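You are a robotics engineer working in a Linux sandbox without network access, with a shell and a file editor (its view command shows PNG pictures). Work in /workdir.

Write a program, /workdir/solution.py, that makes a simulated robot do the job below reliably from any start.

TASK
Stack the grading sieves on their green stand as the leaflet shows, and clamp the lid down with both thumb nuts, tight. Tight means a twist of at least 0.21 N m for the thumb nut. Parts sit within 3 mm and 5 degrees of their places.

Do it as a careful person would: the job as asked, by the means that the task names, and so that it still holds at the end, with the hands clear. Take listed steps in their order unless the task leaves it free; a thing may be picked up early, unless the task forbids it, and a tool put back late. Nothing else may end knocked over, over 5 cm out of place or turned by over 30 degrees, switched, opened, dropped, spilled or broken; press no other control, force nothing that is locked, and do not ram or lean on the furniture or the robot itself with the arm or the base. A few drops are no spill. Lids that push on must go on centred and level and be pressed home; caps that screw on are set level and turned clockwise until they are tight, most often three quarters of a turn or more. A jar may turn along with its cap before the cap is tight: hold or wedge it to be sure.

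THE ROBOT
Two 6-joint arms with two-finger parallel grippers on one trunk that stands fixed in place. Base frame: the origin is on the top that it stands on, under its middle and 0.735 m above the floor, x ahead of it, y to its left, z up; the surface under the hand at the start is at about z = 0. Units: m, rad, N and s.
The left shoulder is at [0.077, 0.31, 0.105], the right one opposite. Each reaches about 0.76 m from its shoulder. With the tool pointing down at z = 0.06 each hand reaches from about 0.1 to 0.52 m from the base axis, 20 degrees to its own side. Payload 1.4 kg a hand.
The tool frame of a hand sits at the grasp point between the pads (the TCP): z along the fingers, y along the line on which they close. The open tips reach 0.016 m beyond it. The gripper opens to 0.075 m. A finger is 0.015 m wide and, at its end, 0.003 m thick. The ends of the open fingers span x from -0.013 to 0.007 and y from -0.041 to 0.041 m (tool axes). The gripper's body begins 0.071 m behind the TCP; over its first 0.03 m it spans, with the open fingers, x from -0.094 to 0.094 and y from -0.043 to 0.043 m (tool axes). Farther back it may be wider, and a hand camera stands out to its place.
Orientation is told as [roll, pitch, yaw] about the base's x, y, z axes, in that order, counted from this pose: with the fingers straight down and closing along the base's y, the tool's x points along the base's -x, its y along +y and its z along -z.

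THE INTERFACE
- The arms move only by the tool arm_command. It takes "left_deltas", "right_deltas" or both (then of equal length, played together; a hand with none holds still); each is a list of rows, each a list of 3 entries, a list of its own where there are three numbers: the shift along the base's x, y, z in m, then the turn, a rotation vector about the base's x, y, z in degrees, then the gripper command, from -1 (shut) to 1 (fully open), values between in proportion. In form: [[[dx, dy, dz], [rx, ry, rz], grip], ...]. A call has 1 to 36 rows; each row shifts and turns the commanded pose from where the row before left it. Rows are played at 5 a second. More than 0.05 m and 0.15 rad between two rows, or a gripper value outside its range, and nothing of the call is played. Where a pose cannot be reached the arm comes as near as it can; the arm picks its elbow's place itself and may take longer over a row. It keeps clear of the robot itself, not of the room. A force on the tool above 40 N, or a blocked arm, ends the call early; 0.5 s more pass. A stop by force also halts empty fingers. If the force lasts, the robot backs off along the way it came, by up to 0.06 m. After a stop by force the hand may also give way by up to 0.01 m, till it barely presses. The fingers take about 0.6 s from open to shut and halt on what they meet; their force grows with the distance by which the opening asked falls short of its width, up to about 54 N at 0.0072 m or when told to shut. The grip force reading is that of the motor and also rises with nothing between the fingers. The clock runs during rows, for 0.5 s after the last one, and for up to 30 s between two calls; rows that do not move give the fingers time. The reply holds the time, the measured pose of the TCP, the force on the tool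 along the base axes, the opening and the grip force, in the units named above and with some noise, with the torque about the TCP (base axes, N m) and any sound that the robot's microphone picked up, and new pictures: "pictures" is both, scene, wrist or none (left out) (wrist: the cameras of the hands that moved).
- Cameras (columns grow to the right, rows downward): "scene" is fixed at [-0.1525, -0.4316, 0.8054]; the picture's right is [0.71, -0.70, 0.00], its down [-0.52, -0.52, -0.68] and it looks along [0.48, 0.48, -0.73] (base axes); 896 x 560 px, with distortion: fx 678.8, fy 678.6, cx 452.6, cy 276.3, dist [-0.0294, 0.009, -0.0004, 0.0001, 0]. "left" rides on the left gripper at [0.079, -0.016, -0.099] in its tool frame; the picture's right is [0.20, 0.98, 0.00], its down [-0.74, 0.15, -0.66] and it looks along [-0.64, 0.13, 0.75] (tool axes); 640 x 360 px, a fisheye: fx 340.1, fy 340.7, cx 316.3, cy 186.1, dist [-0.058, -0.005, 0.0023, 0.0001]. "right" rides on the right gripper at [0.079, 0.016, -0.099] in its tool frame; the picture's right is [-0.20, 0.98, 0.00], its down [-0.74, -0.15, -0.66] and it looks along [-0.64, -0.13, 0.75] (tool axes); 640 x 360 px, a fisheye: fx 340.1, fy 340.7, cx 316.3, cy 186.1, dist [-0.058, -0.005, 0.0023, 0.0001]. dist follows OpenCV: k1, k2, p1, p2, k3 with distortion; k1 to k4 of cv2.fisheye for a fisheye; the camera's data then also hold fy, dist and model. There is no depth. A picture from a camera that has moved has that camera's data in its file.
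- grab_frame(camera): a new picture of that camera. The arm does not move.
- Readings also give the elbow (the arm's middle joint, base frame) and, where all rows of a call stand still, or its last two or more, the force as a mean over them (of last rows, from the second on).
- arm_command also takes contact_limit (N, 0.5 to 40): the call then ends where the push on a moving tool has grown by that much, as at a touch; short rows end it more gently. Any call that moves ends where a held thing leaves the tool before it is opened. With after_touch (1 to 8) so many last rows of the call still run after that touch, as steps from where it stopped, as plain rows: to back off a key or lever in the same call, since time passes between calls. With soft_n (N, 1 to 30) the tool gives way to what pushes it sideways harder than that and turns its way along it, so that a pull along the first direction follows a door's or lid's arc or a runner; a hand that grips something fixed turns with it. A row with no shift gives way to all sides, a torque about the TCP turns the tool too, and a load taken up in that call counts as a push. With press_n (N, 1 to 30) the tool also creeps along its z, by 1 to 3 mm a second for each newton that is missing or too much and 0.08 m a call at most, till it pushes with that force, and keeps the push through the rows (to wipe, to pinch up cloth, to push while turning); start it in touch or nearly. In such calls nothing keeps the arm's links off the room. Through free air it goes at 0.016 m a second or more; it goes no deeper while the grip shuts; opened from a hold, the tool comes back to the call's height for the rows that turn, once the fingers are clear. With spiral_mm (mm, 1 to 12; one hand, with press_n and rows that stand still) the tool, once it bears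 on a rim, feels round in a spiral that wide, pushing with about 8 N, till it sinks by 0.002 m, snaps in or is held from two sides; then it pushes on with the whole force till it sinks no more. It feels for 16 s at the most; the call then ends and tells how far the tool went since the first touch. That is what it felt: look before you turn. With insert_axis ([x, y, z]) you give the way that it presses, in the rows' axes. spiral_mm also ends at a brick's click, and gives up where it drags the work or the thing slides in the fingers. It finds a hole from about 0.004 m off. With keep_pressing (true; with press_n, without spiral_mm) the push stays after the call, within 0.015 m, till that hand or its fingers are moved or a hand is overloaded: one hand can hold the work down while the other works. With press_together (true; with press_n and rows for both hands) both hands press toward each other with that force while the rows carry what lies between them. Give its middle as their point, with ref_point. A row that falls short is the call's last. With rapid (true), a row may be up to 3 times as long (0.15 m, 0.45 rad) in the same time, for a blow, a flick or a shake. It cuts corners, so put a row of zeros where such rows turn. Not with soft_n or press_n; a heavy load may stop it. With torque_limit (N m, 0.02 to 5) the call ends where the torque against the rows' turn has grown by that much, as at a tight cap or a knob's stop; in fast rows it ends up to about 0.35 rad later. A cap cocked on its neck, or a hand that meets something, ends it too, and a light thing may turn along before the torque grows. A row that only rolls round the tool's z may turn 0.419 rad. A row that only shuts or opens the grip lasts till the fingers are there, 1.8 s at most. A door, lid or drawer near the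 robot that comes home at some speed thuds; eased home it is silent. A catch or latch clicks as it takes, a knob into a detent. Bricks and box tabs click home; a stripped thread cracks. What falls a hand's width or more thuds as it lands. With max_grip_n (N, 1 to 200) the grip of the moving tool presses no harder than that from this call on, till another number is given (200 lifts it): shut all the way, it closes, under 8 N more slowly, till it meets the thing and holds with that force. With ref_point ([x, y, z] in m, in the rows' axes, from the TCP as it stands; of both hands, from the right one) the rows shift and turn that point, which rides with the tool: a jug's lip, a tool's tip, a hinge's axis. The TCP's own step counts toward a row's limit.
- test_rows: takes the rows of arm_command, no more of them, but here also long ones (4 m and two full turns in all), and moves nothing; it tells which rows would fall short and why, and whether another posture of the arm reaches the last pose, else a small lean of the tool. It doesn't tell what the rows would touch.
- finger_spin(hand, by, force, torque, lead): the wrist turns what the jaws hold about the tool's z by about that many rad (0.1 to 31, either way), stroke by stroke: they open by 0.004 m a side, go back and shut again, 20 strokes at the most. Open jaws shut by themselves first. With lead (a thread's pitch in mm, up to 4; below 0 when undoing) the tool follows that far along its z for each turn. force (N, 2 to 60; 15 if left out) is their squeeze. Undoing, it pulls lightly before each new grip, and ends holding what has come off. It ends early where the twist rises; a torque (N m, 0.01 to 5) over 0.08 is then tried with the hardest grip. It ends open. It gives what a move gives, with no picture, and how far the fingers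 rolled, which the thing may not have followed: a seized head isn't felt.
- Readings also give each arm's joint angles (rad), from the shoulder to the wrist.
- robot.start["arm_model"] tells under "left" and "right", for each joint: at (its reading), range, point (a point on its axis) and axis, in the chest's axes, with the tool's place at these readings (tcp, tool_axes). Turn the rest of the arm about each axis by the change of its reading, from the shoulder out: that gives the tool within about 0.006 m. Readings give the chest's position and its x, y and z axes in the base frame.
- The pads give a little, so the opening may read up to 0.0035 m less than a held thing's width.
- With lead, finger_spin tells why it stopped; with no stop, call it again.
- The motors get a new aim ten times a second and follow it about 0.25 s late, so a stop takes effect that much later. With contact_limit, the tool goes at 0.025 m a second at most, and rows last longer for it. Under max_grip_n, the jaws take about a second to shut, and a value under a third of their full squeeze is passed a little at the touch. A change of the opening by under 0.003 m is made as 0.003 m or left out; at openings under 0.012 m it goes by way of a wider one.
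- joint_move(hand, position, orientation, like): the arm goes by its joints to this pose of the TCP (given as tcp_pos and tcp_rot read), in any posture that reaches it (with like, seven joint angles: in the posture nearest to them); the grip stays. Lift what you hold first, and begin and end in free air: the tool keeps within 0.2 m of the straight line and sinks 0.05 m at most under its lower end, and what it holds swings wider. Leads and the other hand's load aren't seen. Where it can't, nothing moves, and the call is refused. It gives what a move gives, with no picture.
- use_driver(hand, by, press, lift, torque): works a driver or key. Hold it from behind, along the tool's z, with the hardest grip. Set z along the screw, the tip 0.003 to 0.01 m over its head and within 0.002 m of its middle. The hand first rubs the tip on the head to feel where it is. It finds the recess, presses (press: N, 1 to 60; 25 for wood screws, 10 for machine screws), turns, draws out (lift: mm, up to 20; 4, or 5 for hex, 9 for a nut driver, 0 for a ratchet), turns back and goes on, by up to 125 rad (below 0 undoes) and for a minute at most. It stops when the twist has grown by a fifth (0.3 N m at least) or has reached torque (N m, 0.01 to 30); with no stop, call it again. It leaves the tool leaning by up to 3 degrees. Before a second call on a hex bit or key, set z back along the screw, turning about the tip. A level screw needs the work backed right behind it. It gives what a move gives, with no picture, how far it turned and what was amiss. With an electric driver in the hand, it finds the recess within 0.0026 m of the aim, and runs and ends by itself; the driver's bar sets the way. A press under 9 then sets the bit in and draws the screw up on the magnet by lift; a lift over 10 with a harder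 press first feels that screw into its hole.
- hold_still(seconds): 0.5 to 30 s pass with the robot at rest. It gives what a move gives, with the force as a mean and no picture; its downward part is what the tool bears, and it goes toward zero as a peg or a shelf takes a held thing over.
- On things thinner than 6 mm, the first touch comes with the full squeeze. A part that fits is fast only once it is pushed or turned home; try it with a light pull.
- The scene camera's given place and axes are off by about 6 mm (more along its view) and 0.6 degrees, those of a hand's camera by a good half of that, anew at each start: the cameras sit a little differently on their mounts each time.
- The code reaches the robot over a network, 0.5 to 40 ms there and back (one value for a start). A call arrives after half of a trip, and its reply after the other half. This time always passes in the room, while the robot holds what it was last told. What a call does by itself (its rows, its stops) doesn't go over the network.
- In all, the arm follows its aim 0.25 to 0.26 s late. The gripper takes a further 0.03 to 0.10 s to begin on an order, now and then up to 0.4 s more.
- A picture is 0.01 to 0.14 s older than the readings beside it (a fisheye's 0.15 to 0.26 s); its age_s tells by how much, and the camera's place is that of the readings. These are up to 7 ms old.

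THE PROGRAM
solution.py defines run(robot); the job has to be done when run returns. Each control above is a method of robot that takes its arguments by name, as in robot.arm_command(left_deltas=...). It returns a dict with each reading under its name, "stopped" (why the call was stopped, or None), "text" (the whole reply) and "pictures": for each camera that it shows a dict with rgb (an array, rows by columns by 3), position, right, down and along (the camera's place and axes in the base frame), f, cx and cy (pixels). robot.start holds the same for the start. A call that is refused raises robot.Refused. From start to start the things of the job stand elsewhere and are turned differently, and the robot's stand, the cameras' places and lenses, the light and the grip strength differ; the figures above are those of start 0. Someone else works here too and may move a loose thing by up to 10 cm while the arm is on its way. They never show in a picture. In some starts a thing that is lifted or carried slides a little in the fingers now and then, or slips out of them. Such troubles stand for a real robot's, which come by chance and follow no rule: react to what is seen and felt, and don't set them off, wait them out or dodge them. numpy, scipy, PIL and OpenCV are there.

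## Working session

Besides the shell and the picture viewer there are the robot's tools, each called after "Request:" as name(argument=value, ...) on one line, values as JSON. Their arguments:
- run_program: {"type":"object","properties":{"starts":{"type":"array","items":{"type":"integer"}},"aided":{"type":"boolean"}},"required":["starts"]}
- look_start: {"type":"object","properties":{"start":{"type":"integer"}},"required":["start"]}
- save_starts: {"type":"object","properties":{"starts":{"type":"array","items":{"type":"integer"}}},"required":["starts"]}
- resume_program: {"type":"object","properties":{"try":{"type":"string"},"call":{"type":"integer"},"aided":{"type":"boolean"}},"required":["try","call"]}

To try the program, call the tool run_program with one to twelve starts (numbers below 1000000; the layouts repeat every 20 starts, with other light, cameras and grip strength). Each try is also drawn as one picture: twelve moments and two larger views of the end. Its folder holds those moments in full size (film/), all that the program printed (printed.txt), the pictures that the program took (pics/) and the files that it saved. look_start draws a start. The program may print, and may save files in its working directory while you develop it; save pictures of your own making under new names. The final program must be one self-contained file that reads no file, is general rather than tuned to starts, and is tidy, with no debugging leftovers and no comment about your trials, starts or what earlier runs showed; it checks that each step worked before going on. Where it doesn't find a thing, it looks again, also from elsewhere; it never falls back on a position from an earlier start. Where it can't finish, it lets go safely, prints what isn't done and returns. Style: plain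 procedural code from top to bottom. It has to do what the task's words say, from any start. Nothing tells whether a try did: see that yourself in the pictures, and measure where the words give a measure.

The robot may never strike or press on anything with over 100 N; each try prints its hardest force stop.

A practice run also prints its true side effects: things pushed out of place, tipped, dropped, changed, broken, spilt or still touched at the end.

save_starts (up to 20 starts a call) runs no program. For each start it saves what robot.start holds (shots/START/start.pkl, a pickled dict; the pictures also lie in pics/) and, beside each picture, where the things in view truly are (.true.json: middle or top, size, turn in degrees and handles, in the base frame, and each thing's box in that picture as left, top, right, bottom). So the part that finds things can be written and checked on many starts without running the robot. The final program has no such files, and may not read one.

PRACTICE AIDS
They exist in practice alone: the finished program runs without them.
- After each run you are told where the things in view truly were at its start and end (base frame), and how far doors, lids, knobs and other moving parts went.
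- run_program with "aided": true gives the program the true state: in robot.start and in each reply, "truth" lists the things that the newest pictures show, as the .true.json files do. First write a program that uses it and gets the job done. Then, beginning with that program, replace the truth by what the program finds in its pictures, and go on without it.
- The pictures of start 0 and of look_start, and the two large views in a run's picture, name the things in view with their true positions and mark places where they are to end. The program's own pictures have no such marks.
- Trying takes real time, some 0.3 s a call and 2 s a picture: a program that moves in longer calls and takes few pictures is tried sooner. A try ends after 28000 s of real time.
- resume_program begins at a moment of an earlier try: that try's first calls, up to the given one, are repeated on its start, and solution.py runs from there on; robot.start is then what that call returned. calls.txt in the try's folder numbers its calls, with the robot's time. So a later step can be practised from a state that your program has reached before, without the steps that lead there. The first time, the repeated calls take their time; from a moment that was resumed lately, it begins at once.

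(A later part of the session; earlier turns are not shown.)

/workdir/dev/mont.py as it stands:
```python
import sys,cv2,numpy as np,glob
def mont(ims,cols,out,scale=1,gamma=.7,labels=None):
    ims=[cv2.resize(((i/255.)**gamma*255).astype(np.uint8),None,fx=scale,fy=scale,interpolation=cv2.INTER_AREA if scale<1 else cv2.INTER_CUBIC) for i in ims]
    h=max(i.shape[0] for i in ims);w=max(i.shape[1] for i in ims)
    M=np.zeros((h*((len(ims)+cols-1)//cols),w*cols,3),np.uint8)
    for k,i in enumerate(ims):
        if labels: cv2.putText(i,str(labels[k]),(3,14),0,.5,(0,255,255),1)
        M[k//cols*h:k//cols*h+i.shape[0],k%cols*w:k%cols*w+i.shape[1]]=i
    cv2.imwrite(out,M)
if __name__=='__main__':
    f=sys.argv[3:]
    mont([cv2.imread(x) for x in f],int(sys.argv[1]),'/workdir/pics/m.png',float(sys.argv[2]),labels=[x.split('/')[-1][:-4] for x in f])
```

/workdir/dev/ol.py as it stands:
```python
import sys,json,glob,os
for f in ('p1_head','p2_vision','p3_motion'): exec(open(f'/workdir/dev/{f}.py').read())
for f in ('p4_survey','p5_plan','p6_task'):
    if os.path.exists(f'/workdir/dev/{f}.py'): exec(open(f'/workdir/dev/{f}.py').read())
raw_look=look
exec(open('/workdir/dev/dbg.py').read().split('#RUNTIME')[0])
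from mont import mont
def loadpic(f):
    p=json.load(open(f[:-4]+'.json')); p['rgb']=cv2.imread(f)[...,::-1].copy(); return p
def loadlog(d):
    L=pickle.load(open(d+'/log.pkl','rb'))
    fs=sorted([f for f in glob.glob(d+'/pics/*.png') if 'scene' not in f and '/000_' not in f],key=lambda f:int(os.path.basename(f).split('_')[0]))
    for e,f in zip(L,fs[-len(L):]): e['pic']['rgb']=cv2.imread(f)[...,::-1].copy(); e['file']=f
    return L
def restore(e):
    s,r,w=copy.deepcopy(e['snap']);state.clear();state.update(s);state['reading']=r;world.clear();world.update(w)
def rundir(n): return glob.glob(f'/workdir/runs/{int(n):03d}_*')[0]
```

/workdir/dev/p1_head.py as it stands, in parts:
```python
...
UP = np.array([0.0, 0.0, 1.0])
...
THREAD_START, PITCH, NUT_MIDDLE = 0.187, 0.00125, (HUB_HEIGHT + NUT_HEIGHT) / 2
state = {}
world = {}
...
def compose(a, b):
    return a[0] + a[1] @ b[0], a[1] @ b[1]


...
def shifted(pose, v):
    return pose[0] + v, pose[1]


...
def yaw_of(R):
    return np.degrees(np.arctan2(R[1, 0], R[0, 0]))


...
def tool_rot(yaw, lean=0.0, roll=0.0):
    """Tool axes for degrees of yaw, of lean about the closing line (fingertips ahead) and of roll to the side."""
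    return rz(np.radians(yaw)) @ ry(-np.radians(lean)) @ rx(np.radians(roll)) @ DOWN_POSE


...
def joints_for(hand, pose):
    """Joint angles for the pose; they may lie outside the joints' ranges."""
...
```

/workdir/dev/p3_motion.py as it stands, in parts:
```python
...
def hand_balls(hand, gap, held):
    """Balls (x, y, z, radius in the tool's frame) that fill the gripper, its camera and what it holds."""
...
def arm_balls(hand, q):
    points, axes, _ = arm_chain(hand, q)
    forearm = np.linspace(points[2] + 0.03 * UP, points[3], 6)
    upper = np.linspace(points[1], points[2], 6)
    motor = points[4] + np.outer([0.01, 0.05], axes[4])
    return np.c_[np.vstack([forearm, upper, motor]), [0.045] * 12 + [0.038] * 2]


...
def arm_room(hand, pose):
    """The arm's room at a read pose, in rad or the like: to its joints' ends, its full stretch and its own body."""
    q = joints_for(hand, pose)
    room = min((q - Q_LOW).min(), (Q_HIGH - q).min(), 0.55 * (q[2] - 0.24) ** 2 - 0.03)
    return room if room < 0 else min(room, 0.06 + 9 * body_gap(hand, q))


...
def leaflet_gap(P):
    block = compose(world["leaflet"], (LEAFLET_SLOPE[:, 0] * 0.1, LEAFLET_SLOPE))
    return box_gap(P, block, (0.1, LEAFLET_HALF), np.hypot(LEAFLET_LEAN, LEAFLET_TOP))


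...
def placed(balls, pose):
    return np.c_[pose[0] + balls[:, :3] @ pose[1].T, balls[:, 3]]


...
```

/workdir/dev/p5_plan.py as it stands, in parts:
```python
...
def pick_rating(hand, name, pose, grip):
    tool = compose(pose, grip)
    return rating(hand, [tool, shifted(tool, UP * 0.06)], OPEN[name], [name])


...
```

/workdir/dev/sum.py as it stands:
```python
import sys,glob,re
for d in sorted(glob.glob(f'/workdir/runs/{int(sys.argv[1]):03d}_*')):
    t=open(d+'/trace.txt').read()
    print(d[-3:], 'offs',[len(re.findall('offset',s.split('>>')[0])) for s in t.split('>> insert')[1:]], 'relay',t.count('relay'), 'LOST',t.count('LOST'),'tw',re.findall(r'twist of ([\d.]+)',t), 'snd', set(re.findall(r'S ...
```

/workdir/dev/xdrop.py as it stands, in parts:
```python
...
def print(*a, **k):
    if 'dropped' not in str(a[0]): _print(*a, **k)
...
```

Request:
run_program(starts=[532,533,534,535,536,537,538,539,540,541,542,543])

```text
start 532: the program ran to its end; ended at 799 s after 527 calls; force stops 0; side effects: none; picture: runs/045_start532/film.png
truly, at the start (base frame, m): catch pan middle [0.231, 0.026, 0.03], turned -90.0 degrees; fine sieve middle [0.404, 0.519, 0.03], turned 138.0 degrees; medium sieve middle [0.269, -0.202, 0.03], turned -63.0 degrees; coarse sieve middle [0.229, 0.466, 0.03], turned 75.0 degrees; clamp lid middle [0.391, -0.009, 0.03], turned -78.0 degrees; thumb nut middle [0.358, 0.394, 0.018], turned 2.0 degrees; thumb nut middle [0.461, 0.355, 0.01], turned 28.0 degrees; sieve work board middle [0.301, 0.196, 0.005], turned -90.0 degrees; sieve stand middle [0.341, 0.196, 0.101], turned -90.0 degrees; sieve leaflet middle [0.573, 0.075, 0.133], turned -91.0 degrees
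truly, at the end (base frame, m): catch pan middle [0.342, 0.196, 0.048], turned -103.0 degrees; fine sieve middle [0.342, 0.196, 0.082], turned 17.0 degrees; medium sieve middle [0.342, 0.195, 0.116], turned -44.0 degrees; coarse sieve middle [0.342, 0.196, 0.15], turned -27.0 degrees; clamp lid middle [0.342, 0.196, 0.183], turned -90.0 degrees; thumb nut middle [0.341, 0.126, 0.189], turned -108.0 degrees; thumb nut middle [0.342, 0.266, 0.189], turned 53.0 degrees; sieve work board middle [0.301, 0.196, 0.005], turned -90.0 degrees; sieve stand middle [0.341, 0.196, 0.101], turned -90.0 degrees
c444 The grader is stacked and both nuts are tight.
c444 ! calls 444 looks 80 real 1453 s

start 533: the program ran to its end; ended at 819 s after 566 calls; force stops 0; side effects: none; picture: runs/045_start533/film.png
truly, at the start (base frame, m): catch pan middle [0.281, 0.026, 0.03], turned -90.0 degrees; fine sieve middle [0.41, 0.505, 0.03], turned 101.0 degrees; medium sieve middle [0.289, -0.17, 0.03], turned -122.0 degrees; coarse sieve middle [0.347, 0.354, 0.03], turned -88.0 degrees; clamp lid middle [0.441, -0.009, 0.03], turned -78.0 degrees; thumb nut middle [0.294, 0.124, 0.018], turned -121.0 degrees; thumb nut middle [0.518, 0.359, 0.015], turned -91.0 degrees; sieve work board middle [0.351, 0.196, 0.005], turned -90.0 degrees; sieve stand middle [0.391, 0.196, 0.101], turned -90.0 degrees; sieve leaflet middle [0.62, -0.002, 0.133], turned -89.0 degrees
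truly, at the end (base frame, m): catch pan middle [0.392, 0.196, 0.048], turned -80.0 degrees; fine sieve middle [0.391, 0.197, 0.082], turned 18.0 degrees; medium sieve middle [0.391, 0.196, 0.116], turned -75.0 degrees; coarse sieve middle [0.391, 0.196, 0.15], turned -81.0 degrees; clamp lid middle [0.391, 0.196, 0.183], turned -90.0 degrees; thumb nut middle [0.39, 0.126, 0.189], turned 134.0 degrees; thumb nut middle [0.391, 0.266, 0.189], turned 98.0 degrees; sieve work board middle [0.351, 0.196, 0.005], turned -90.0 degrees; sieve stand middle [0.391, 0.196, 0.101], turned -90.0 degrees
c475 The grader is stacked and both nuts are tight.
c475 ! calls 475 looks 90 real 1378 s

start 534: the program ran to its end; ended at 1064 s after 739 calls; force stops 0; side effects: none; picture: runs/045_start534/film.png
truly, at the start (base frame, m): catch pan middle [0.281, -0.074, 0.03], turned -90.0 degrees; fine sieve middle [0.366, 0.436, 0.03], turned -30.0 degrees; medium sieve middle [0.266, -0.246, 0.03], turned -107.0 degrees; coarse sieve middle [0.281, 0.266, 0.03], turned -90.0 degrees; clamp lid middle [0.441, -0.109, 0.03], turned -78.0 degrees; thumb nut middle [0.366, 0.333, 0.018], turned 51.0 degrees; thumb nut middle [0.497, 0.266, 0.018], turned 80.0 degrees; sieve stand middle [0.391, 0.096, 0.101], turned -90.0 degrees; sieve work board middle [0.351, 0.096, 0.005], turned -90.0 degrees; sieve leaflet middle [0.616, -0.024, 0.133], turned -90.0 degrees
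truly, at the end (base frame, m): catch pan middle [0.392, 0.097, 0.048], turned -73.0 degrees; fine sieve middle [0.392, 0.096, 0.082], turned -103.0 degrees; medium sieve middle [0.391, 0.096, 0.116], turned -26.0 degrees; coarse sieve middle [0.391, 0.097, 0.15], turned -152.0 degrees; clamp lid middle [0.39, 0.097, 0.183], turned -91.0 degrees; thumb nut middle [0.39, 0.027, 0.189], turned -93.0 degrees; thumb nut middle [0.392, 0.167, 0.189], turned 89.0 degrees
c474 Trying again: the left arm did not get there (stopped in row 4 (left hand): the held thing left the tool; the commanded pose is now the measured one).
c554 Trying again: the left arm did not get there (stopped in row 4 (left hand): the held thing left the tool; the commanded pose is now the measured one).
c639 The grader is stacked and both nuts are tight.
c639 ! calls 639 looks 96 real 1862 s

start 535: the program ran to its end; ended at 954 s after 668 calls; force stops 0; side effects: none; picture: runs/045_start535/film.png
truly, at the start (base frame, m): catch pan middle [0.231, -0.024, 0.03], turned -90.0 degrees; fine sieve middle [0.396, 0.502, 0.03], turned 169.0 degrees; medium sieve middle [0.236, -0.2, 0.03], turned 171.0 degrees; coarse sieve middle [0.233, 0.332, 0.03], turned 120.0 degrees; clamp lid middle [0.391, -0.059, 0.03], turned -78.0 degrees; thumb nut middle [0.247, 0.438, 0.018], turned 172.0 degrees; thumb nut middle [0.376, 0.301, 0.018], turned -90.0 degrees; sieve leaflet middle [0.574, 0.021, 0.133], turned -91.0 degrees; sieve work board middle [0.301, 0.146, 0.005], turned -90.0 degrees; sieve stand middle [0.341, 0.146, 0.101], turned -90.0 degrees
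truly, at the end (base frame, m): catch pan middle [0.341, 0.147, 0.048], turned -80.0 degrees; fine sieve middle [0.341, 0.147, 0.082], turned 96.0 degrees; medium sieve middle [0.34, 0.148, 0.116], turned -142.0 degrees; coarse sieve middle [0.34, 0.148, 0.15], turned 113.0 degrees; clamp lid middle [0.34, 0.147, 0.183], turned -90.0 degrees; thumb nut middle [0.341, 0.217, 0.189], turned 81.0 degrees; thumb nut middle [0.34, 0.077, 0.189], turned -146.0 degrees; sieve work board middle [0.301, 0.147, 0.005], turned -90.0 degrees; sieve stand middle [0.34, 0.147, 0.101], turned -91.0 degrees
c428 Trying again: the left arm did not get there (stopped in row 3 (left hand): the held thing left the tool; the commanded pose is now the measured one).
c464 Trying again: the left arm did not get there (stopped in row 4 (left hand): the held thing left the tool; the commanded pose is now the measured one).
c501 Trying again: the left arm did not get there (stopped in row 3 (left hand): the held thing left the tool; the commanded pose is now the measured one).
c575 The grader is stacked and both nuts are tight.
c575 ! calls 575 looks 91 real 1704 s

start 536: the program ran to its end; ended at 388 s after 312 calls; force stops 0; side effects: none; picture: runs/045_start536/film.png
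truly, at the start (base frame, m): catch pan middle [0.281, -0.024, 0.03], turned -90.0 degrees; fine sieve middle [0.424, 0.472, 0.03], turned 78.0 degrees; medium sieve middle [0.346, -0.164, 0.03], turned -90.0 degrees; coarse sieve middle [0.281, 0.316, 0.03], turned -90.0 degrees; clamp lid middle [0.441, -0.059, 0.03], turned -78.0 degrees; thumb nut middle [0.292, 0.471, 0.018], turned -86.0 degrees; thumb nut middle [0.57, 0.314, 0.009], turned 75.0 degrees; sieve work board middle [0.351, 0.146, 0.005], turned -90.0 degrees; crank grip middle [0.541, -0.144, -0.208], turned -90.0 degrees; sieve stand middle [0.391, 0.146, 0.101], turned -90.0 degrees; sieve leaflet middle [0.624, 0.026, 0.133], turned -90.0 degrees
truly, at the end (base frame, m): catch pan middle [0.392, 0.146, 0.048], turned -72.0 degrees; fine sieve middle [0.392, 0.146, 0.082], turned -65.0 degrees; medium sieve middle [0.392, 0.146, 0.116], turned -54.0 degrees; coarse sieve middle [0.391, 0.146, 0.15], turned -153.0 degrees; clamp lid middle [0.391, 0.146, 0.183], turned -89.0 degrees; thumb nut middle [0.292, 0.471, 0.018], turned -86.0 degrees; thumb nut middle [0.62, 0.265, 0.009], turned 70.0 degrees; sieve work board middle [0.351, 0.146, 0.005], turned -90.0 degrees; sieve stand middle [0.391, 0.146, 0.101], turned -90.0 degrees
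truly, parts that move: green mailer right front ear turns from 90 (shut) to 0 (open) degrees: -0 at the start, -0 to -0 on the way, -0 at the end
c207 Trying again: the first nut is not where it was.
c207 Trying again: no hand can take the first nut as it lies.
c213 Trying again: no hand can take the first nut as it lies.
c215 Trying again: no hand can take the first nut as it lies.
c217 Trying again: no hand can take the first nut as it lies.
c219 Trying again: no hand can take the first nut as it lies.
c221 Trying again: no hand can take the first nut as it lies.
c223 Trying again: no hand can take the first nut as it lies.
c227 Trying again: no hand can take the first nut as it lies.
c229 Trying again: no hand can take the first nut as it lies.
c232 Trying again: no hand can take the first nut as it lies.
c234 Trying again: no hand can take the first nut as it lies.
c238 Stopped because no hand can take the first nut as it lies. Not done: clamp the lid with both nuts.
c238 ! calls 238 looks 59 real 680 s

start 537: the program ran to its end; ended at 794 s after 520 calls; force stops 0; side effects: none; picture: runs/045_start537/film.png
truly, at the start (base frame, m): catch pan middle [0.231, -0.124, 0.03], turned -90.0 degrees; fine sieve middle [0.358, 0.394, 0.03], turned -84.0 degrees; medium sieve middle [0.296, -0.264, 0.03], turned -90.0 degrees; coarse sieve middle [0.264, 0.227, 0.03], turned -122.0 degrees; clamp lid middle [0.391, -0.159, 0.03], turned -78.0 degrees; thumb nut middle [0.461, 0.245, 0.01], turned 48.0 degrees; thumb nut middle [0.441, 0.152, 0.018], turned 93.0 degrees; sieve stand middle [0.341, 0.046, 0.101], turned -90.0 degrees; sieve leaflet middle [0.572, -0.084, 0.133], turned -91.0 degrees; sieve work board middle [0.301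, 0.046, 0.005], turned -90.0 degrees
truly, at the end (base frame, m): catch pan middle [0.342, 0.046, 0.048], turned -28.0 degrees; fine sieve middle [0.343, 0.046, 0.082], turned -146.0 degrees; medium sieve middle [0.343, 0.046, 0.116], turned 23.0 degrees; coarse sieve middle [0.342, 0.046, 0.15], turned -104.0 degrees; clamp lid middle [0.342, 0.045, 0.183], turned -90.0 degrees; thumb nut middle [0.341, 0.116, 0.189], turned 28.0 degrees; thumb nut middle [0.341, -0.024, 0.189], turned 70.0 degrees
c435 The grader is stacked and both nuts are tight.
c435 ! calls 435 looks 84 real 1363 s

start 538: the program ran to its end; ended at 814 s after 538 calls; force stops 0; side effects: none; picture: runs/045_start538/film.png
truly, at the start (base frame, m): catch pan middle [0.231, -0.124, 0.03], turned -90.0 degrees; fine sieve middle [0.256, 0.404, 0.03], turned -165.0 degrees; medium sieve middle [0.219, -0.269, 0.03], turned -165.0 degrees; coarse sieve middle [0.231, 0.216, 0.03], turned -90.0 degrees; clamp lid middle [0.391, -0.159, 0.03], turned -78.0 degrees; thumb nut middle [0.406, 0.378, 0.018], turned 24.0 degrees; thumb nut middle [0.461, 0.218, 0.01], turned 117.0 degrees; sieve stand middle [0.341, 0.046, 0.101], turned -90.0 degrees; sieve leaflet middle [0.566, -0.074, 0.133], turned -90.0 degrees; sieve work board middle [0.301, 0.046, 0.005], turned -90.0 degrees
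truly, at the end (base frame, m): catch pan middle [0.342, 0.046, 0.048], turned -50.0 degrees; fine sieve middle [0.343, 0.046, 0.082], turned 13.0 degrees; medium sieve middle [0.342, 0.046, 0.116], turned -53.0 degrees; coarse sieve middle [0.341, 0.046, 0.15], turned -67.0 degrees; clamp lid middle [0.341, 0.045, 0.183], turned -90.0 degrees; thumb nut middle [0.341, -0.024, 0.189], turned -107.0 degrees; thumb nut middle [0.341, 0.116, 0.189], turned 117.0 degrees
c133 Trying again: the coarse is not where it was.
c448 The grader is stacked and both nuts are tight.
c448 ! calls 448 looks 88 real 1409 s

start 539: the program ran to its end; ended at 780 s after 507 calls; force stops 0; side effects: none; picture: runs/045_start539/film.png
truly, at the start (base frame, m): catch pan middle [0.281, -0.074, 0.03], turned -90.0 degrees; fine sieve middle [0.295, 0.422, 0.03], turned -92.0 degrees; medium sieve middle [0.272, -0.252, 0.03], turned 20.0 degrees; coarse sieve middle [0.326, 0.287, 0.03], turned -128.0 degrees; clamp lid middle [0.441, -0.109, 0.03], turned -78.0 degrees; thumb nut middle [0.476, 0.38, 0.018], turned 126.0 degrees; thumb nut middle [0.458, 0.238, 0.018], turned -76.0 degrees; sieve leaflet middle [0.623, -0.015, 0.133], turned -92.0 degrees; sieve work board middle [0.351, 0.096, 0.005], turned -90.0 degrees; sieve stand middle [0.391, 0.096, 0.101], turned -90.0 degrees
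truly, at the end (base frame, m): catch pan middle [0.392, 0.096, 0.048], turned -7.0 degrees; fine sieve middle [0.393, 0.096, 0.082], turned -164.0 degrees; medium sieve middle [0.392, 0.096, 0.116], turned 0.0 degrees; coarse sieve middle [0.391, 0.096, 0.15], turned -120.0 degrees; clamp lid middle [0.391, 0.096, 0.183], turned -91.0 degrees; thumb nut middle [0.392, 0.166, 0.189], turned 99.0 degrees; thumb nut middle [0.391, 0.026, 0.189], turned -158.0 degrees
c88 Trying again: the medium is not where it was.
c424 The grader is stacked and both nuts are tight.
c424 ! calls 424 looks 82 real 1417 s

start 540: the program ran to its end; ended at 857 s after 592 calls; force stops 0; side effects: none; picture: runs/045_start540/film.png
truly, at the start (base frame, m): catch pan middle [0.281, -0.074, 0.03], turned -90.0 degrees; fine sieve middle [0.303, 0.426, 0.03], turned 32.0 degrees; medium sieve middle [0.337, -0.286, 0.03], turned 20.0 degrees; coarse sieve middle [0.281, 0.266, 0.03], turned -90.0 degrees; clamp lid middle [0.441, -0.109, 0.03], turned -78.0 degrees; thumb nut middle [0.488, 0.386, 0.018], turned 18.0 degrees; thumb nut middle [0.389, 0.248, 0.018], turned -149.0 degrees; sieve work board middle [0.351, 0.096, 0.005], turned -90.0 degrees; sieve stand middle [0.391, 0.096, 0.101], turned -90.0 degrees; sieve leaflet middle [0.626, 0.029, 0.133], turned -89.0 degrees
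truly, at the end (base frame, m): catch pan middle [0.392, 0.096, 0.048], turned -61.0 degrees; fine sieve middle [0.392, 0.097, 0.082], turned -51.0 degrees; medium sieve middle [0.392, 0.096, 0.116], turned 141.0 degrees; coarse sieve middle [0.391, 0.096, 0.15], turned -153.0 degrees; clamp lid middle [0.391, 0.097, 0.183], turned -90.0 degrees; thumb nut middle [0.391, 0.166, 0.189], turned 64.0 degrees; thumb nut middle [0.391, 0.026, 0.189], turned 112.0 degrees
c110 Trying again: the coarse is not where it was.
c301 Trying again: the left arm did not get there (stopped in row 5 (left hand): the held thing left the tool; the commanded pose is now the measured one).
c501 The grader is stacked and both nuts are tight.
c501 ! calls 501 looks 89 real 1554 s

start 541: the program ran to its end; ended at 829 s after 552 calls; force stops 0; side effects: none; picture: runs/045_start541/film.png
truly, at the start (base frame, m): catch pan middle [0.231, -0.024, 0.03], turned -90.0 degrees; fine sieve middle [0.251, 0.475, 0.03], turned 134.0 degrees; medium sieve middle [0.219, -0.218, 0.03], turned 130.0 degrees; coarse sieve middle [0.231, 0.316, 0.03], turned -90.0 degrees; clamp lid middle [0.391, -0.059, 0.03], turned -78.0 degrees; thumb nut middle [0.236, 0.17, 0.018], turned -46.0 degrees; thumb nut middle [0.459, 0.309, 0.014], turned 84.0 degrees; sieve stand middle [0.341, 0.146, 0.101], turned -90.0 degrees; sieve work board middle [0.301, 0.146, 0.005], turned -90.0 degrees; sieve leaflet middle [0.571, 0.015, 0.133], turned -90.0 degrees
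truly, at the end (base frame, m): catch pan middle [0.342, 0.146, 0.048], turned -62.0 degrees; fine sieve middle [0.341, 0.146, 0.082], turned -57.0 degrees; medium sieve middle [0.341, 0.146, 0.116], turned 103.0 degrees; coarse sieve middle [0.341, 0.146, 0.15], turned -99.0 degrees; clamp lid middle [0.341, 0.146, 0.183], turned -90.0 degrees; thumb nut middle [0.341, 0.076, 0.189], turned -149.0 degrees; thumb nut middle [0.341, 0.216, 0.189], turned 14.0 degrees; sieve work board middle [0.301, 0.146, 0.005], turned -90.0 degrees; sieve stand middle [0.341, 0.146, 0.101], turned -90.0 degrees
c152 Trying again: the lid is not where it was.
c462 The grader is stacked and both nuts are tight.
c462 ! calls 462 looks 87 real 1488 s

start 542: the program ran to its end; ended at 830 s after 571 calls; force stops 0; side effects: none; picture: runs/045_start542/film.png
truly, at the start (base frame, m): catch pan middle [0.231, -0.124, 0.03], turned -90.0 degrees; fine sieve middle [0.348, 0.376, 0.03], turned -95.0 degrees; medium sieve middle [0.24, -0.263, 0.03], turned 142.0 degrees; coarse sieve middle [0.231, 0.216, 0.03], turned -90.0 degrees; clamp lid middle [0.391, -0.159, 0.03], turned -78.0 degrees; thumb nut middle [0.23, 0.132, 0.018], turned -145.0 degrees; thumb nut middle [0.491, 0.232, 0.009], turned -175.0 degrees; sieve leaflet middle [0.571, -0.107, 0.133], turned -89.0 degrees; sieve stand middle [0.341, 0.046, 0.101], turned -90.0 degrees; sieve work board middle [0.301, 0.046, 0.005], turned -90.0 degrees
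truly, at the end (base frame, m): catch pan middle [0.342, 0.046, 0.048], turned -40.0 degrees; fine sieve middle [0.342, 0.046, 0.082], turned -154.0 degrees; medium sieve middle [0.342, 0.047, 0.116], turned -98.0 degrees; coarse sieve middle [0.341, 0.046, 0.15], turned 169.0 degrees; clamp lid middle [0.341, 0.046, 0.183], turned -90.0 degrees; thumb nut middle [0.341, -0.024, 0.189], turned 108.0 degrees; thumb nut middle [0.341, 0.116, 0.189], turned 136.0 degrees
c478 The grader is stacked and both nuts are tight.
c478 ! calls 478 looks 90 real 1473 s

start 543: the program ran to its end; ended at 785 s after 536 calls; force stops 0; side effects: none; picture: runs/045_start543/film.png
truly, at the start (base frame, m): catch pan middle [0.231, 0.026, 0.03], turned -90.0 degrees; fine sieve middle [0.381, 0.522, 0.03], turned 115.0 degrees; medium sieve middle [0.241, -0.105, 0.03], turned 95.0 degrees; coarse sieve middle [0.231, 0.366, 0.03], turned -90.0 degrees; clamp lid middle [0.36, -0.058, 0.03], turned 89.0 degrees; thumb nut middle [0.239, 0.485, 0.018], turned -177.0 degrees; thumb nut middle [0.425, 0.365, 0.018], turned 148.0 degrees; sieve work board middle [0.301, 0.196, 0.005], turned -90.0 degrees; sieve stand middle [0.341, 0.196, 0.101], turned -90.0 degrees
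truly, at the end (base frame, m): catch pan middle [0.342, 0.195, 0.048], turned -62.0 degrees; fine sieve middle [0.342, 0.196, 0.082], turned -28.0 degrees; medium sieve middle [0.343, 0.197, 0.116], turned 134.0 degrees; coarse sieve middle [0.342, 0.197, 0.15], turned -107.0 degrees; clamp lid middle [0.341, 0.196, 0.183], turned 90.0 degrees; thumb nut middle [0.34, 0.126, 0.189], turned 49.0 degrees; thumb nut middle [0.341, 0.266, 0.189], turned 133.0 degrees; sieve work board middle [0.301, 0.196, 0.005], turned -90.0 degrees; sieve stand middle [0.341, 0.196, 0.101], turned -90.0 degrees
c458 The grader is stacked and both nuts are tight.
c458 ! calls 458 looks 78 real 1478 s
```

```bash
cd /workdir; python3 dev/sum.py 45; sed -n '/start_nut/,$p' runs/045_start536/trace.txt | cut -c1-200 | head -32; ls runs/045_start536/pics | tail -45 | grep png | tr '\n' ' '
```

```text
532 offs [1, 1, 1, 1, 1, 1, 1] relay 0 LOST 0 tw ['0.56', '0.57', '0.60', '0.62'] snd set()
533 offs [1, 1, 1, 1, 1, 1, 2] relay 1 LOST 0 tw ['0.62', '0.65', '0.62', '0.60'] snd set()
534 offs [1, 1, 1, 1, 1, 2, 2] relay 0 LOST 0 tw ['0.60', '0.65', '0.61', '0.60', '0.63', '0.59', '0.60', '0.63', '0.64', '0.60'] snd {'left hand out of reach, approa'}
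535 offs [1, 1, 1, 1, 1, 1, 2] relay 0 LOST 0 tw ['0.65', '0.57', '0.61', '0.65', '0.62', '0.62', '0.58', '0.61', '0.63'] snd set()
536 offs [1, 1, 1, 1, 1] relay 12 LOST 0 tw [] snd set()
537 offs [1, 1, 1, 1, 1, 2, 1] relay 0 LOST 0 tw ['0.64', '0.61', '0.61', '0.61'] snd set()
538 offs [1, 1, 1, 1, 1, 1, 2] relay 0 LOST 0 tw ['0.61', '0.74', '0.65', '0.81'] snd set()
539 offs [1, 1, 1, 1, 1, 1, 1] relay 0 LOST 0 tw ['0.63', '0.68', '0.67', '0.61'] snd set()
540 offs [1, 1, 1, 1, 3, 2, 1] relay 0 LOST 0 tw ['0.61', '0.60', '0.61', '0.64'] snd set()
541 offs [1, 1, 1, 1, 1, 1, 1] relay 1 LOST 0 tw ['0.67', '0.65', '0.61', '0.75'] snd set()
542 offs [1, 1, 1, 1, 1, 3, 3] relay 0 LOST 0 tw ['0.60', '0.59', '0.65', '0.61'] snd set()
543 offs [1, 1, 1, 1, 1, 1, 1] relay 0 LOST 0 tw ['0.59', '0.63', '0.63', '0.61'] snd set()
>> start_nut c204 t314.9 first nut
>> find c204 t314.9 first nut
>> study_nut c204 t314.9 first nut
>> look_at c204 t314.9
   look45 c207 l ok d [ 1.2 -1.9  1.9] [-0.1 -0.2 -0.4] sd [0.5 1.8 0.9] board:39/0.97 plate:31/1.00 seat:4/0.75 pan:4/1.00
   nut 4 0.73 79 [620.8 276.2   0. ]<yaw 0 tilt 4>
Trying again: the first nut is not where it was.
>> recover c207 t322.3
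>> start_nut c207 t322.3 first nut
>> find c207 t322.3 first nut
>> study_nut c207 t322.3 first nut
>> look_at c207 t322.3
   plan first nut {rating: 0.03, hand: left, grip: [-2.2  2.6 21.8]<yaw -50 tilt 146>, axes: <yaw 7 tilt 146>, rod: -1, last: -82.51}
   relay first nut {rating: -1}
Trying again: no hand can take the first nut as it lies.
>> recover c207 t322.3
>> start_nut c207 t322.3 first nut
>> find c207 t322.3 first nut
>> look_at c207 t322.3
   look46 c210 l ok d [ 1.2  0.2 -0.9] [ 0.   0.4 -0.1] sd [0.5 0.6 0.6] board:39/0.90 plate:26/0.92 seat:5/1.00 rods:9/0.78 pan:13/0.54 fine:29/0.69 medium:26/0.92 coarse:19/1.00 lid:6/0.83
   nut 4 0.77 69 [618.6 276.7  -0.2]<yaw -0 tilt 4>
>> study_nut c210 t327.4 first nut
>> look_at c210 t327.4
   look47 c213 l ok d [-0.7  0.2 -0.4] [0.3 0.  0.4] sd [0.5 1.7 1.3] board:47/1.00 plate:24/0.12
   nut 3 0.75 86 [619.4 275.5  -0.3]<yaw 0 tilt 3>
   plan first nut {rating: 0.06, hand: left, grip: [-3.3  0.6 21.8]<yaw -10 tilt 146>, axes: <yaw 12 tilt 146>, rod: -1, last: -82.51}
   relay first nut {rating: -1}
Trying again: no hand can take the first nut as it lies.
>> recover c213 t332.2
>> start_nut c213 t332.2 first nut
>> find c213 t332.2 first nut
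>> look_at c213 t332.2
294_left.png 298_left.png 299_scene.png 302_left.png 303_scene.png 306_left.png 307_scene.png 310_left.png 311_scene.png 314_left.png 315_scene.png 318_left.png 319_scene.png 322_left.png 325_left.png 326_scene.png 329_left.png 330_scene.png 334_left.png 335_scene.png 338_left.png 339_scene.png 343_left.png 
```

```bash
cd /workdir; for s in 534 535; do grep  "tighten\|STOP" runs/045_start$s/trace.txt | cut -c1-200; done; sed -n '/^ *50[0-9]\b/p' runs/045_start535/calls.txt | head -3 | cut -c1-300
```

```text
>> tighten c373 t672.4 -1
   tighten first nut [0.   0.27 0.29 0.35 0.5  0.44 0.24 0.31 0.46 0.52 0.6  0.61 0.49 0.37 0.3  0.26 0.42 0.53 0.45] 0.03
>> tighten c395 t701.6 1
   tighten second nut [0.   0.03 0.17 0.11 0.22 0.23 0.16 0.22 0.24 0.21 0.2  0.25 0.22 0.22 0.22 0.19 0.24 0.19 0.15] 0.03
   tighten second nut [0.   0.03 0.17 0.11 0.22 0.23 0.16 0.22 0.24 0.21 0.2  0.25 0.22 0.22 0.22 0.19 0.24 0.19 0.15 0.22 0.32 0.38 0.33 0.4  0.57 0.55 0.7  0.65] 0.03
>> tighten c432 t756.2 -1
   tighten first nut [0.   0.37 0.23 0.26 0.41 0.56 0.61 0.59 0.4  0.3  0.51 0.68] 0.03
>> tighten c451 t783.0 1
   STOP arm_command stopped in row 4 (left hand): the held thing left the tool; the commanded pose is now the measured one
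>> tighten c477 t819.3 -1
   tighten first nut [0.   0.56 0.39 0.28 0.42 0.66 0.6  0.51 0.43 0.4  0.35 0.56 0.58 0.48] 0.03
>> tighten c498 t850.5 1
   tighten second nut [0.   0.28 0.33 0.48 0.59 0.63 0.45 0.4  0.24 0.34 0.57 0.63] 0.03
>> tighten c516 t877.4 -1
   tighten first nut [0.   0.38 0.36 0.39 0.34 0.59 0.57 0.47 0.38 0.36 0.23 0.53 0.63 0.47 0.36] 0.03
>> tighten c537 t907.0 1
   STOP arm_command stopped in row 4 (left hand): the held thing left the tool; the commanded pose is now the measured one
>> tighten c557 t938.0 -1
   tighten first nut [0.   0.45 0.36 0.29 0.32 0.55 0.6  0.5  0.38 0.35 0.31 0.54 0.66 0.49 0.52 0.23 0.33 0.58] 0.03
>> tighten c581 t972.6 1
   tighten second nut [0.   0.28 0.16 0.4  0.54 0.63 0.52 0.41 0.27 0.46 0.5  0.71] 0.03
>> tighten c600 t1003.1 -1
   tighten first nut [0.   0.49 0.4  0.15 0.28 0.58 0.68 0.57 0.47 0.31 0.3  0.56 0.64] 0.03
>> tighten c619 t1030.5 1
   tighten second nut [0.   0.29 0.24 0.28 0.47 0.6  0.54 0.47 0.34 0.24 0.41 0.65] 0.03
>> tighten c347 t620.4 -1
   tighten first nut [0.   0.07 0.07 0.12 0.11 0.17 0.27 0.33 0.44 0.4  0.49 0.65 0.57 0.4  0.29 0.27] 0.03
   tighten first nut [0.   0.07 0.07 0.12 0.11 0.17 0.27 0.33 0.44 0.4  0.49 0.65 0.57 0.4  0.29 0.27 0.5  0.65] 0.03
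>> tighten c371 t653.8 1
   tighten second nut [0.   0.12 0.3  0.27 0.28 0.28 0.3  0.19 0.29 0.35 0.39 0.43 0.49 0.47 0.59 0.57 0.53 0.45 0.35 0.31 0.43 0.53] 0.03
>> tighten c400 t693.8 -1
   tighten first nut [0.   0.64 0.47 0.33 0.33 0.43 0.61] 0.03
>> tighten c413 t716.1 1
   STOP arm_command stopped in row 3 (left hand): the held thing left the tool; the commanded pose is now the measured one
>> tighten c431 t742.2 -1
   tighten first nut [0.   0.56 0.57 0.48 0.32 0.3  0.58 0.72 0.65] 0.03
>> tighten c446 t763.9 1
   STOP arm_command stopped in row 4 (left hand): the held thing left the tool; the commanded pose is now the measured one
>> tighten c467 t793.7 -1
   tighten first nut [0.   0.6  0.66 0.51 0.36 0.41 0.49 0.62] 0.03
>> tighten c482 t815.5 1
   STOP arm_command stopped in row 3 (left hand): the held thing left the tool; the commanded pose is now the measured one
>> tighten c503 t845.0 -1
   tighten first nut [0.   0.62 0.48 0.56 0.43 0.37 0.43 0.76] 0.03
>> tighten c517 t867.7 1
   tighten second nut [0.   0.4  0.35 0.42 0.45 0.27 0.32 0.51 0.56 0.62 0.45 0.4  0.35 0.53 0.58] 0.03
>> tighten c538 t897.2 -1
   tighten first nut [0.   0.61 0.5  0.46 0.4  0.38 0.53 0.64] 0.03
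>> tighten c553 t917.9 1
   tighten second nut [0.   0.43 0.58 0.5  0.58 0.36 0.21 0.37 0.63 0.54 0.45 0.43 0.26 0.42 0.64] 0.03
500 722.8 s hold_still
501 722.8 s grab_frame
502 724.3 s arm_command
```

```bash
cd /workdir; python3 dev/mont.py 2 1 runs/045_start536/pics/298_left.png runs/045_start536/pics/302_left.png runs/045_start536/pics/299_scene.png runs/045_start536/pics/334_left.png
```

```text
(no output)
```

View /workdir/pics/m.png

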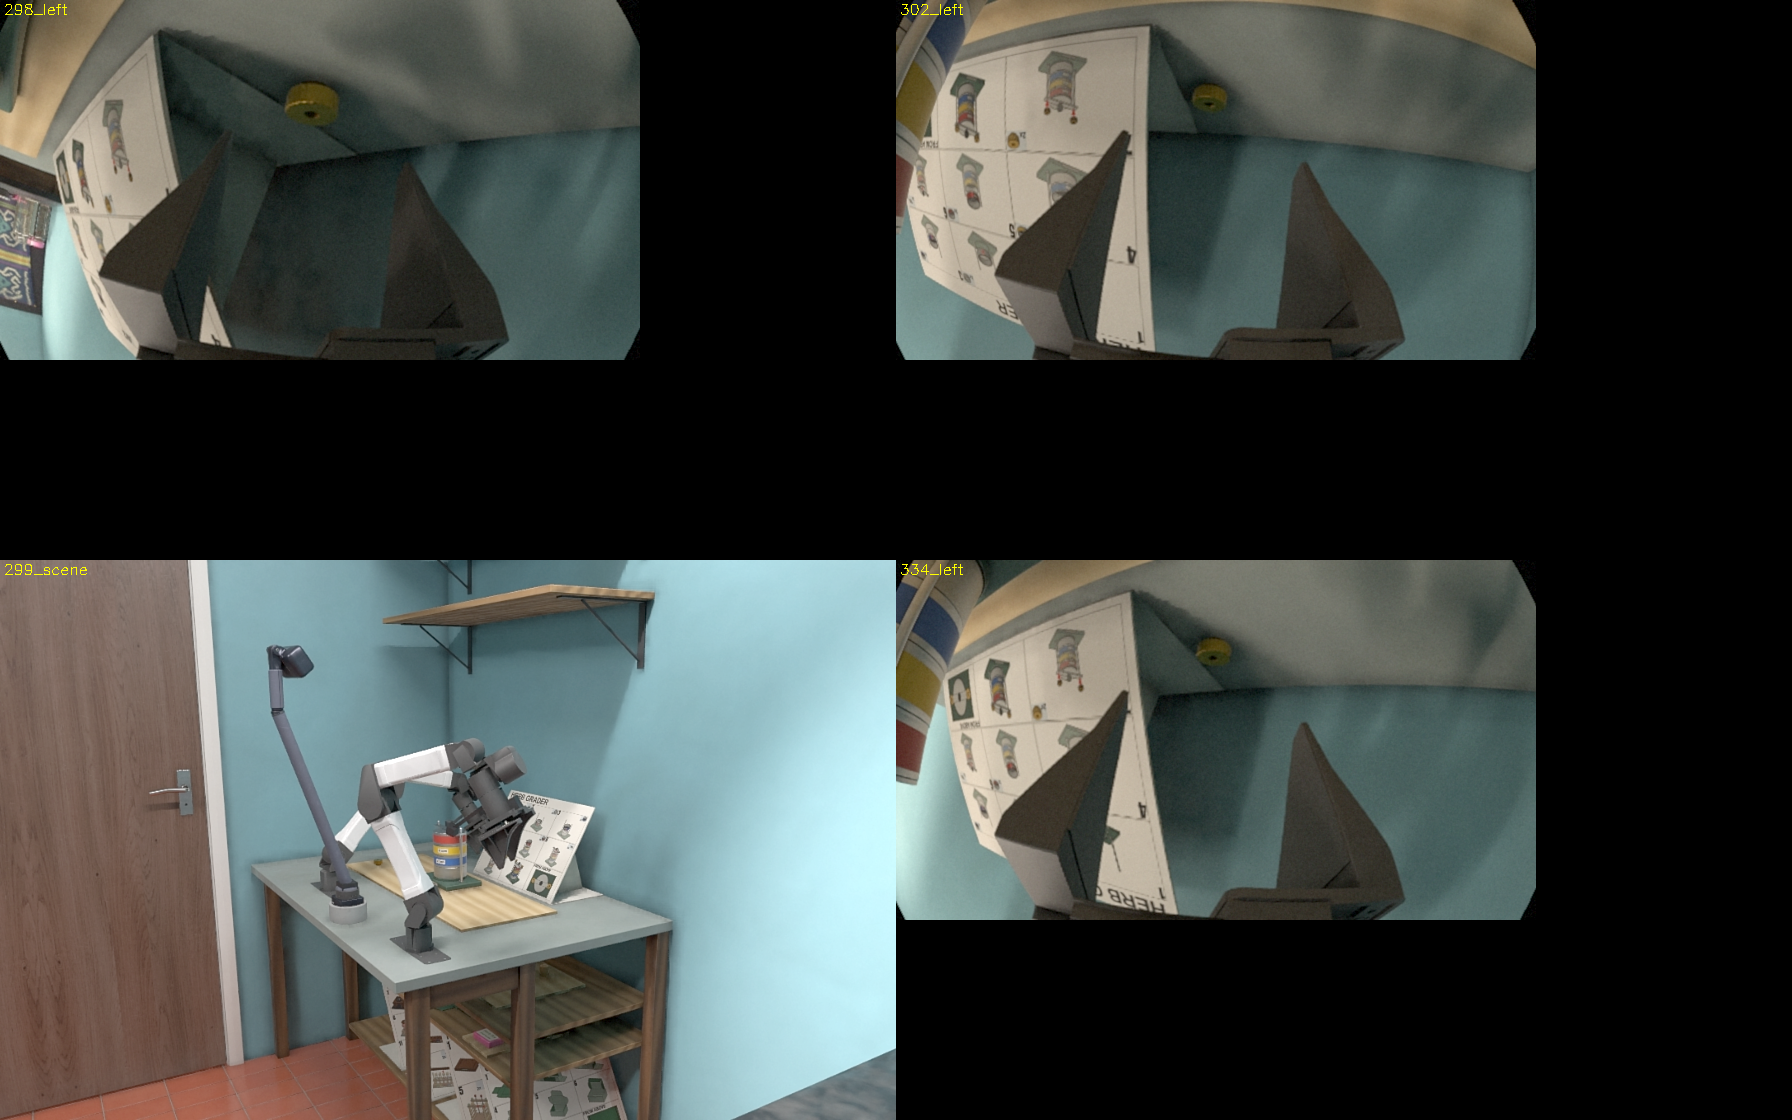

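```bash
cd /workdir/dev; cat > t56.py <<'E'
from ol import *
L=loadlog(rundir(45).rsplit('_',1)[0]+'_start536')
restore(L[47]); state['mishaps']=0
print(world['leaflet'][0], yaw_of(world['leaflet'][1]), world['stand'][0])
name='first nut'
def grip2(yaw,lean,roll):
    R=tool_rot(yaw,lean,roll)
    return UP * (NUT_MIDDLE - 0.0013 - 0.0028 * R[2, 2]+0.018*abs(np.sin(np.radians(roll)))) - R @ [0.002, 0, 0.009], R
for p in ([0.6194,0.2755,0],[0.62,0.265,0],[0.58,0.27,0],[0.66,0.28,0]):
  pose=(np.array(p),np.eye(3)); print(p)
  for roll in (0,-10,10,-20,20):
    res=[]
    for lean in range(0,81,10):
        for yaw in range(-120,60,10):
            g=grip2(yaw,lean,roll); t=compose(pose,g)
            r=pick_rating('left',name,pose,g)
            res.append((round(r,2),lean,yaw,round(arm_room('left',compose(t,state['offset']['left'])),2)))
    print('  roll',roll,[tuple(map(float,x)) for x in sorted(res,reverse=True)[:4]])
E
python3 t56.py
```

```text
[0.5389 0.0467 0.    ] 1.3005158084547 [0.393  0.1576 0.    ]
[0.6194, 0.2755, 0]
  roll 0 [(0.03, 60.0, -70.0, 0.18), (0.03, 30.0, 0.0, 0.21), (0.03, 30.0, -10.0, 0.22), (0.02, 30.0, -20.0, 0.2)]
  roll -10 [(0.02, 50.0, -50.0, 0.19), (0.02, 30.0, 50.0, 0.2), (0.02, 30.0, 0.0, 0.21), (-0.22, 40.0, -40.0, 0.14)]
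  roll 10 [(0.06, 50.0, -80.0, 0.22), (0.05, 30.0, -10.0, 0.23), (0.03, 60.0, 50.0, 0.17), (-0.0, 30.0, -70.0, 0.18)]
  roll -20 [(0.05, 20.0, 50.0, 0.24), (0.04, 70.0, -50.0, 0.16), (-0.0, 20.0, 40.0, 0.18), (-0.02, 30.0, 0.0, 0.17)]
  roll 20 [(0.05, 50.0, -90.0, 0.37), (0.04, 30.0, -10.0, 0.22), (0.04, 30.0, -100.0, 0.23), (0.02, 20.0, -110.0, 0.21)]
[0.62, 0.265, 0]
  roll 0 [(0.06, 60.0, -70.0, 0.2), (0.02, 30.0, 0.0, 0.2), (0.02, 30.0, -10.0, 0.21), (0.01, 30.0, -20.0, 0.19)]
  roll -10 [(0.06, 30.0, 10.0, 0.24), (0.05, 30.0, 40.0, 0.24), (0.04, 50.0, -50.0, 0.21), (0.02, 30.0, 0.0, 0.2)]
  roll 10 [(0.04, 50.0, 40.0, 0.2), (0.04, 30.0, -10.0, 0.22), (-0.0, 30.0, -70.0, 0.18), (-0.01, 40.0, -80.0, 0.17)]
  roll -20 [(0.04, 20.0, 50.0, 0.23), (-0.0, 20.0, 40.0, 0.18), (-0.01, 30.0, 0.0, 0.17), (-0.24, 50.0, -40.0, 0.11)]
  roll 20 [(0.05, 30.0, -100.0, 0.23), (0.02, 30.0, -10.0, 0.19), (0.02, 20.0, -110.0, 0.21), (0.01, 10.0, -70.0, 0.19)]
[0.58, 0.27, 0]
  roll 0 [(0.04, 30.0, 50.0, 0.23), (-0.04, 60.0, -80.0, 0.15), (-0.07, 50.0, -70.0, 0.41), (-0.07, 30.0, -70.0, 0.17)]
  roll -10 [(0.05, 20.0, 20.0, 0.25), (0.02, 20.0, 10.0, 0.21), (-0.01, 30.0, -40.0, 0.18), (-0.18, 20.0, 0.0, 0.16)]
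  roll 10 [(0.13, 50.0, -90.0, 0.29), (0.07, 50.0, -80.0, 0.56), (0.06, 0.0, -90.0, 0.25), (0.05, 20.0, -20.0, 0.24)]
  roll -20 [(0.06, 20.0, 10.0, 0.25), (0.05, 10.0, 40.0, 0.24), (0.04, 30.0, -20.0, 0.23), (-0.03, 40.0, -40.0, 0.16)]
  roll 20 [(0.12, 40.0, -90.0, 0.68), (0.08, 50.0, -90.0, 0.69), (0.05, 50.0, -100.0, 0.41), (0.05, 30.0, 10.0, 0.24)]
[0.66, 0.28, 0]
  roll 0 [(0.05, 40.0, 10.0, 0.22), (0.05, 40.0, -20.0, 0.22), (0.03, 50.0, -50.0, 0.19), (0.02, 60.0, -60.0, 0.16)]
  roll -10 [(0.03, 40.0, 40.0, 0.2), (0.01, 40.0, -10.0, 0.18), (-0.14, 80.0, -60.0, 0.06), (-0.26, 40.0, 50.0, 0.11)]
  roll 10 [(0.04, 60.0, 40.0, 0.17), (0.04, 40.0, 0.0, 0.2), (0.04, 40.0, -50.0, 0.21), (0.02, 80.0, -80.0, 0.11)]
  roll -20 [(0.03, 40.0, 0.0, 0.19), (-0.23, 30.0, 50.0, 0.14), (-0.24, 80.0, -50.0, 0.04), (-0.24, 30.0, 40.0, 0.13)]
  roll 20 [(0.05, 80.0, -90.0, 0.14), (0.02, 40.0, -80.0, 0.19), (0.02, 30.0, -50.0, 0.19), (0.02, 30.0, -60.0, 0.2)]
```

```bash
cd /workdir/dev; cat > t57.py <<'E'
from ol import *
L=loadlog(rundir(45).rsplit('_',1)[0]+'_start536')
restore(L[47]); state['mishaps']=0
name='first nut'
real=world['leaflet']
def grip2(yaw,lean,roll):
    R=tool_rot(yaw,lean,roll)
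    return UP * (NUT_MIDDLE - 0.0013 - 0.0028 * R[2, 2]+0.018*abs(np.sin(np.radians(roll)))) - R @ [0.002, 0, 0.009], R
for p in ([0.6194,0.2755,0],[0.62,0.286,0],[0.58,0.28,0],[0.56,0.28,0],[0.66,0.28,0]):
  pose=(np.array(p),np.eye(3)); print(p)
  for roll in (0,-15,15):
    res=[]
    for lean in range(0,61,5):
        for yaw in range(-120,60,10):
            g=grip2(yaw,lean,roll); t=compose(pose,g)
            world['leaflet']=shifted(real,[0,-0.2,0])
            r=pick_rating('left',name,pose,g)
            world['leaflet']=real
            if r>0.35:
                own=hand_balls('left',0.046,None)
                d=[]
                for q in (t,shifted(t,UP*0.06)):
                    b=np.vstack([placed(own,q),arm_balls('left',joints_for('left',q))])
                    d.append((leaflet_gap(b[:,:3])-b[:,3]).min())
                res.append((round(min(d)*1e3),lean,yaw,round(r,2)))
    print('  roll',roll,[tuple(map(float,x)) for x in sorted(res,reverse=True)[:4]])
E
python3 t57.py
```

```text
[0.6194, 0.2755, 0]
  roll 0 [(-13.0, 45.0, -50.0, 0.41), (-17.0, 40.0, -50.0, 0.58), (-21.0, 40.0, -40.0, 0.77), (-26.0, 40.0, -30.0, 0.78)]
  roll -15 [(-10.0, 45.0, -30.0, 0.47), (-12.0, 45.0, -20.0, 0.49), (-13.0, 45.0, -10.0, 0.5), (-14.0, 45.0, 0.0, 0.51)]
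  roll 15 [(-2.0, 45.0, -80.0, 0.58), (-8.0, 40.0, -80.0, 0.85), (-9.0, 45.0, -70.0, 0.6), (-14.0, 40.0, -70.0, 0.87)]
[0.62, 0.286, 0]
  roll 0 [(-9.0, 45.0, -50.0, 0.42), (-14.0, 40.0, -50.0, 0.49), (-19.0, 40.0, -40.0, 0.77), (-23.0, 40.0, 0.0, 0.77)]
  roll -15 [(0.0, 45.0, -30.0, 0.47), (-1.0, 45.0, -20.0, 0.48), (-2.0, 45.0, -10.0, 0.5), (-4.0, 45.0, 0.0, 0.51)]
  roll 15 [(8.0, 45.0, -80.0, 0.58), (2.0, 40.0, -80.0, 0.78), (1.0, 45.0, -70.0, 0.6), (-4.0, 40.0, -70.0, 0.86)]
[0.58, 0.28, 0]
  roll 0 [(9.0, 45.0, -70.0, 0.41), (7.0, 40.0, -70.0, 0.52), (2.0, 40.0, -60.0, 0.78), (-1.0, 35.0, -60.0, 0.89)]
  roll -15 [(2.0, 45.0, -40.0, 0.48), (2.0, 40.0, -40.0, 0.64), (-1.0, 45.0, -30.0, 0.5), (-1.0, 40.0, -30.0, 0.86)]
  roll 15 [(10.0, 45.0, -90.0, 0.59), (4.0, 40.0, -80.0, 0.77), (2.0, 40.0, -70.0, 0.74), (2.0, 40.0, -90.0, 0.86)]
[0.56, 0.28, 0]
  roll 0 [(11.0, 45.0, -80.0, 0.36), (8.0, 40.0, -70.0, 0.77), (6.0, 40.0, -60.0, 0.79), (5.0, 35.0, -60.0, 0.92)]
  roll -15 [(8.0, 45.0, -50.0, 0.47), (8.0, 40.0, -50.0, 0.45), (3.0, 45.0, -40.0, 0.49), (3.0, 40.0, -40.0, 0.86)]
  roll 15 [(17.0, 45.0, -100.0, 0.58), (15.0, 40.0, -90.0, 0.8), (14.0, 45.0, -90.0, 0.36), (12.0, 40.0, -100.0, 0.86)]
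[0.66, 0.28, 0]
  roll 0 [(-26.0, 45.0, -30.0, 0.63), (-28.0, 45.0, -20.0, 0.53), (-29.0, 45.0, -10.0, 0.45), (-30.0, 45.0, 0.0, 0.47)]
  roll -15 [(-9.0, 45.0, -10.0, 0.71), (-11.0, 45.0, 0.0, 0.63), (-17.0, 45.0, 10.0, 0.63), (-17.0, 40.0, 10.0, 0.67)]
  roll 15 [(-29.0, 45.0, -60.0, 0.58), (-36.0, 45.0, -50.0, 0.59), (-36.0, 40.0, -60.0, 0.51), (-41.0, 45.0, -40.0, 0.6)]
```

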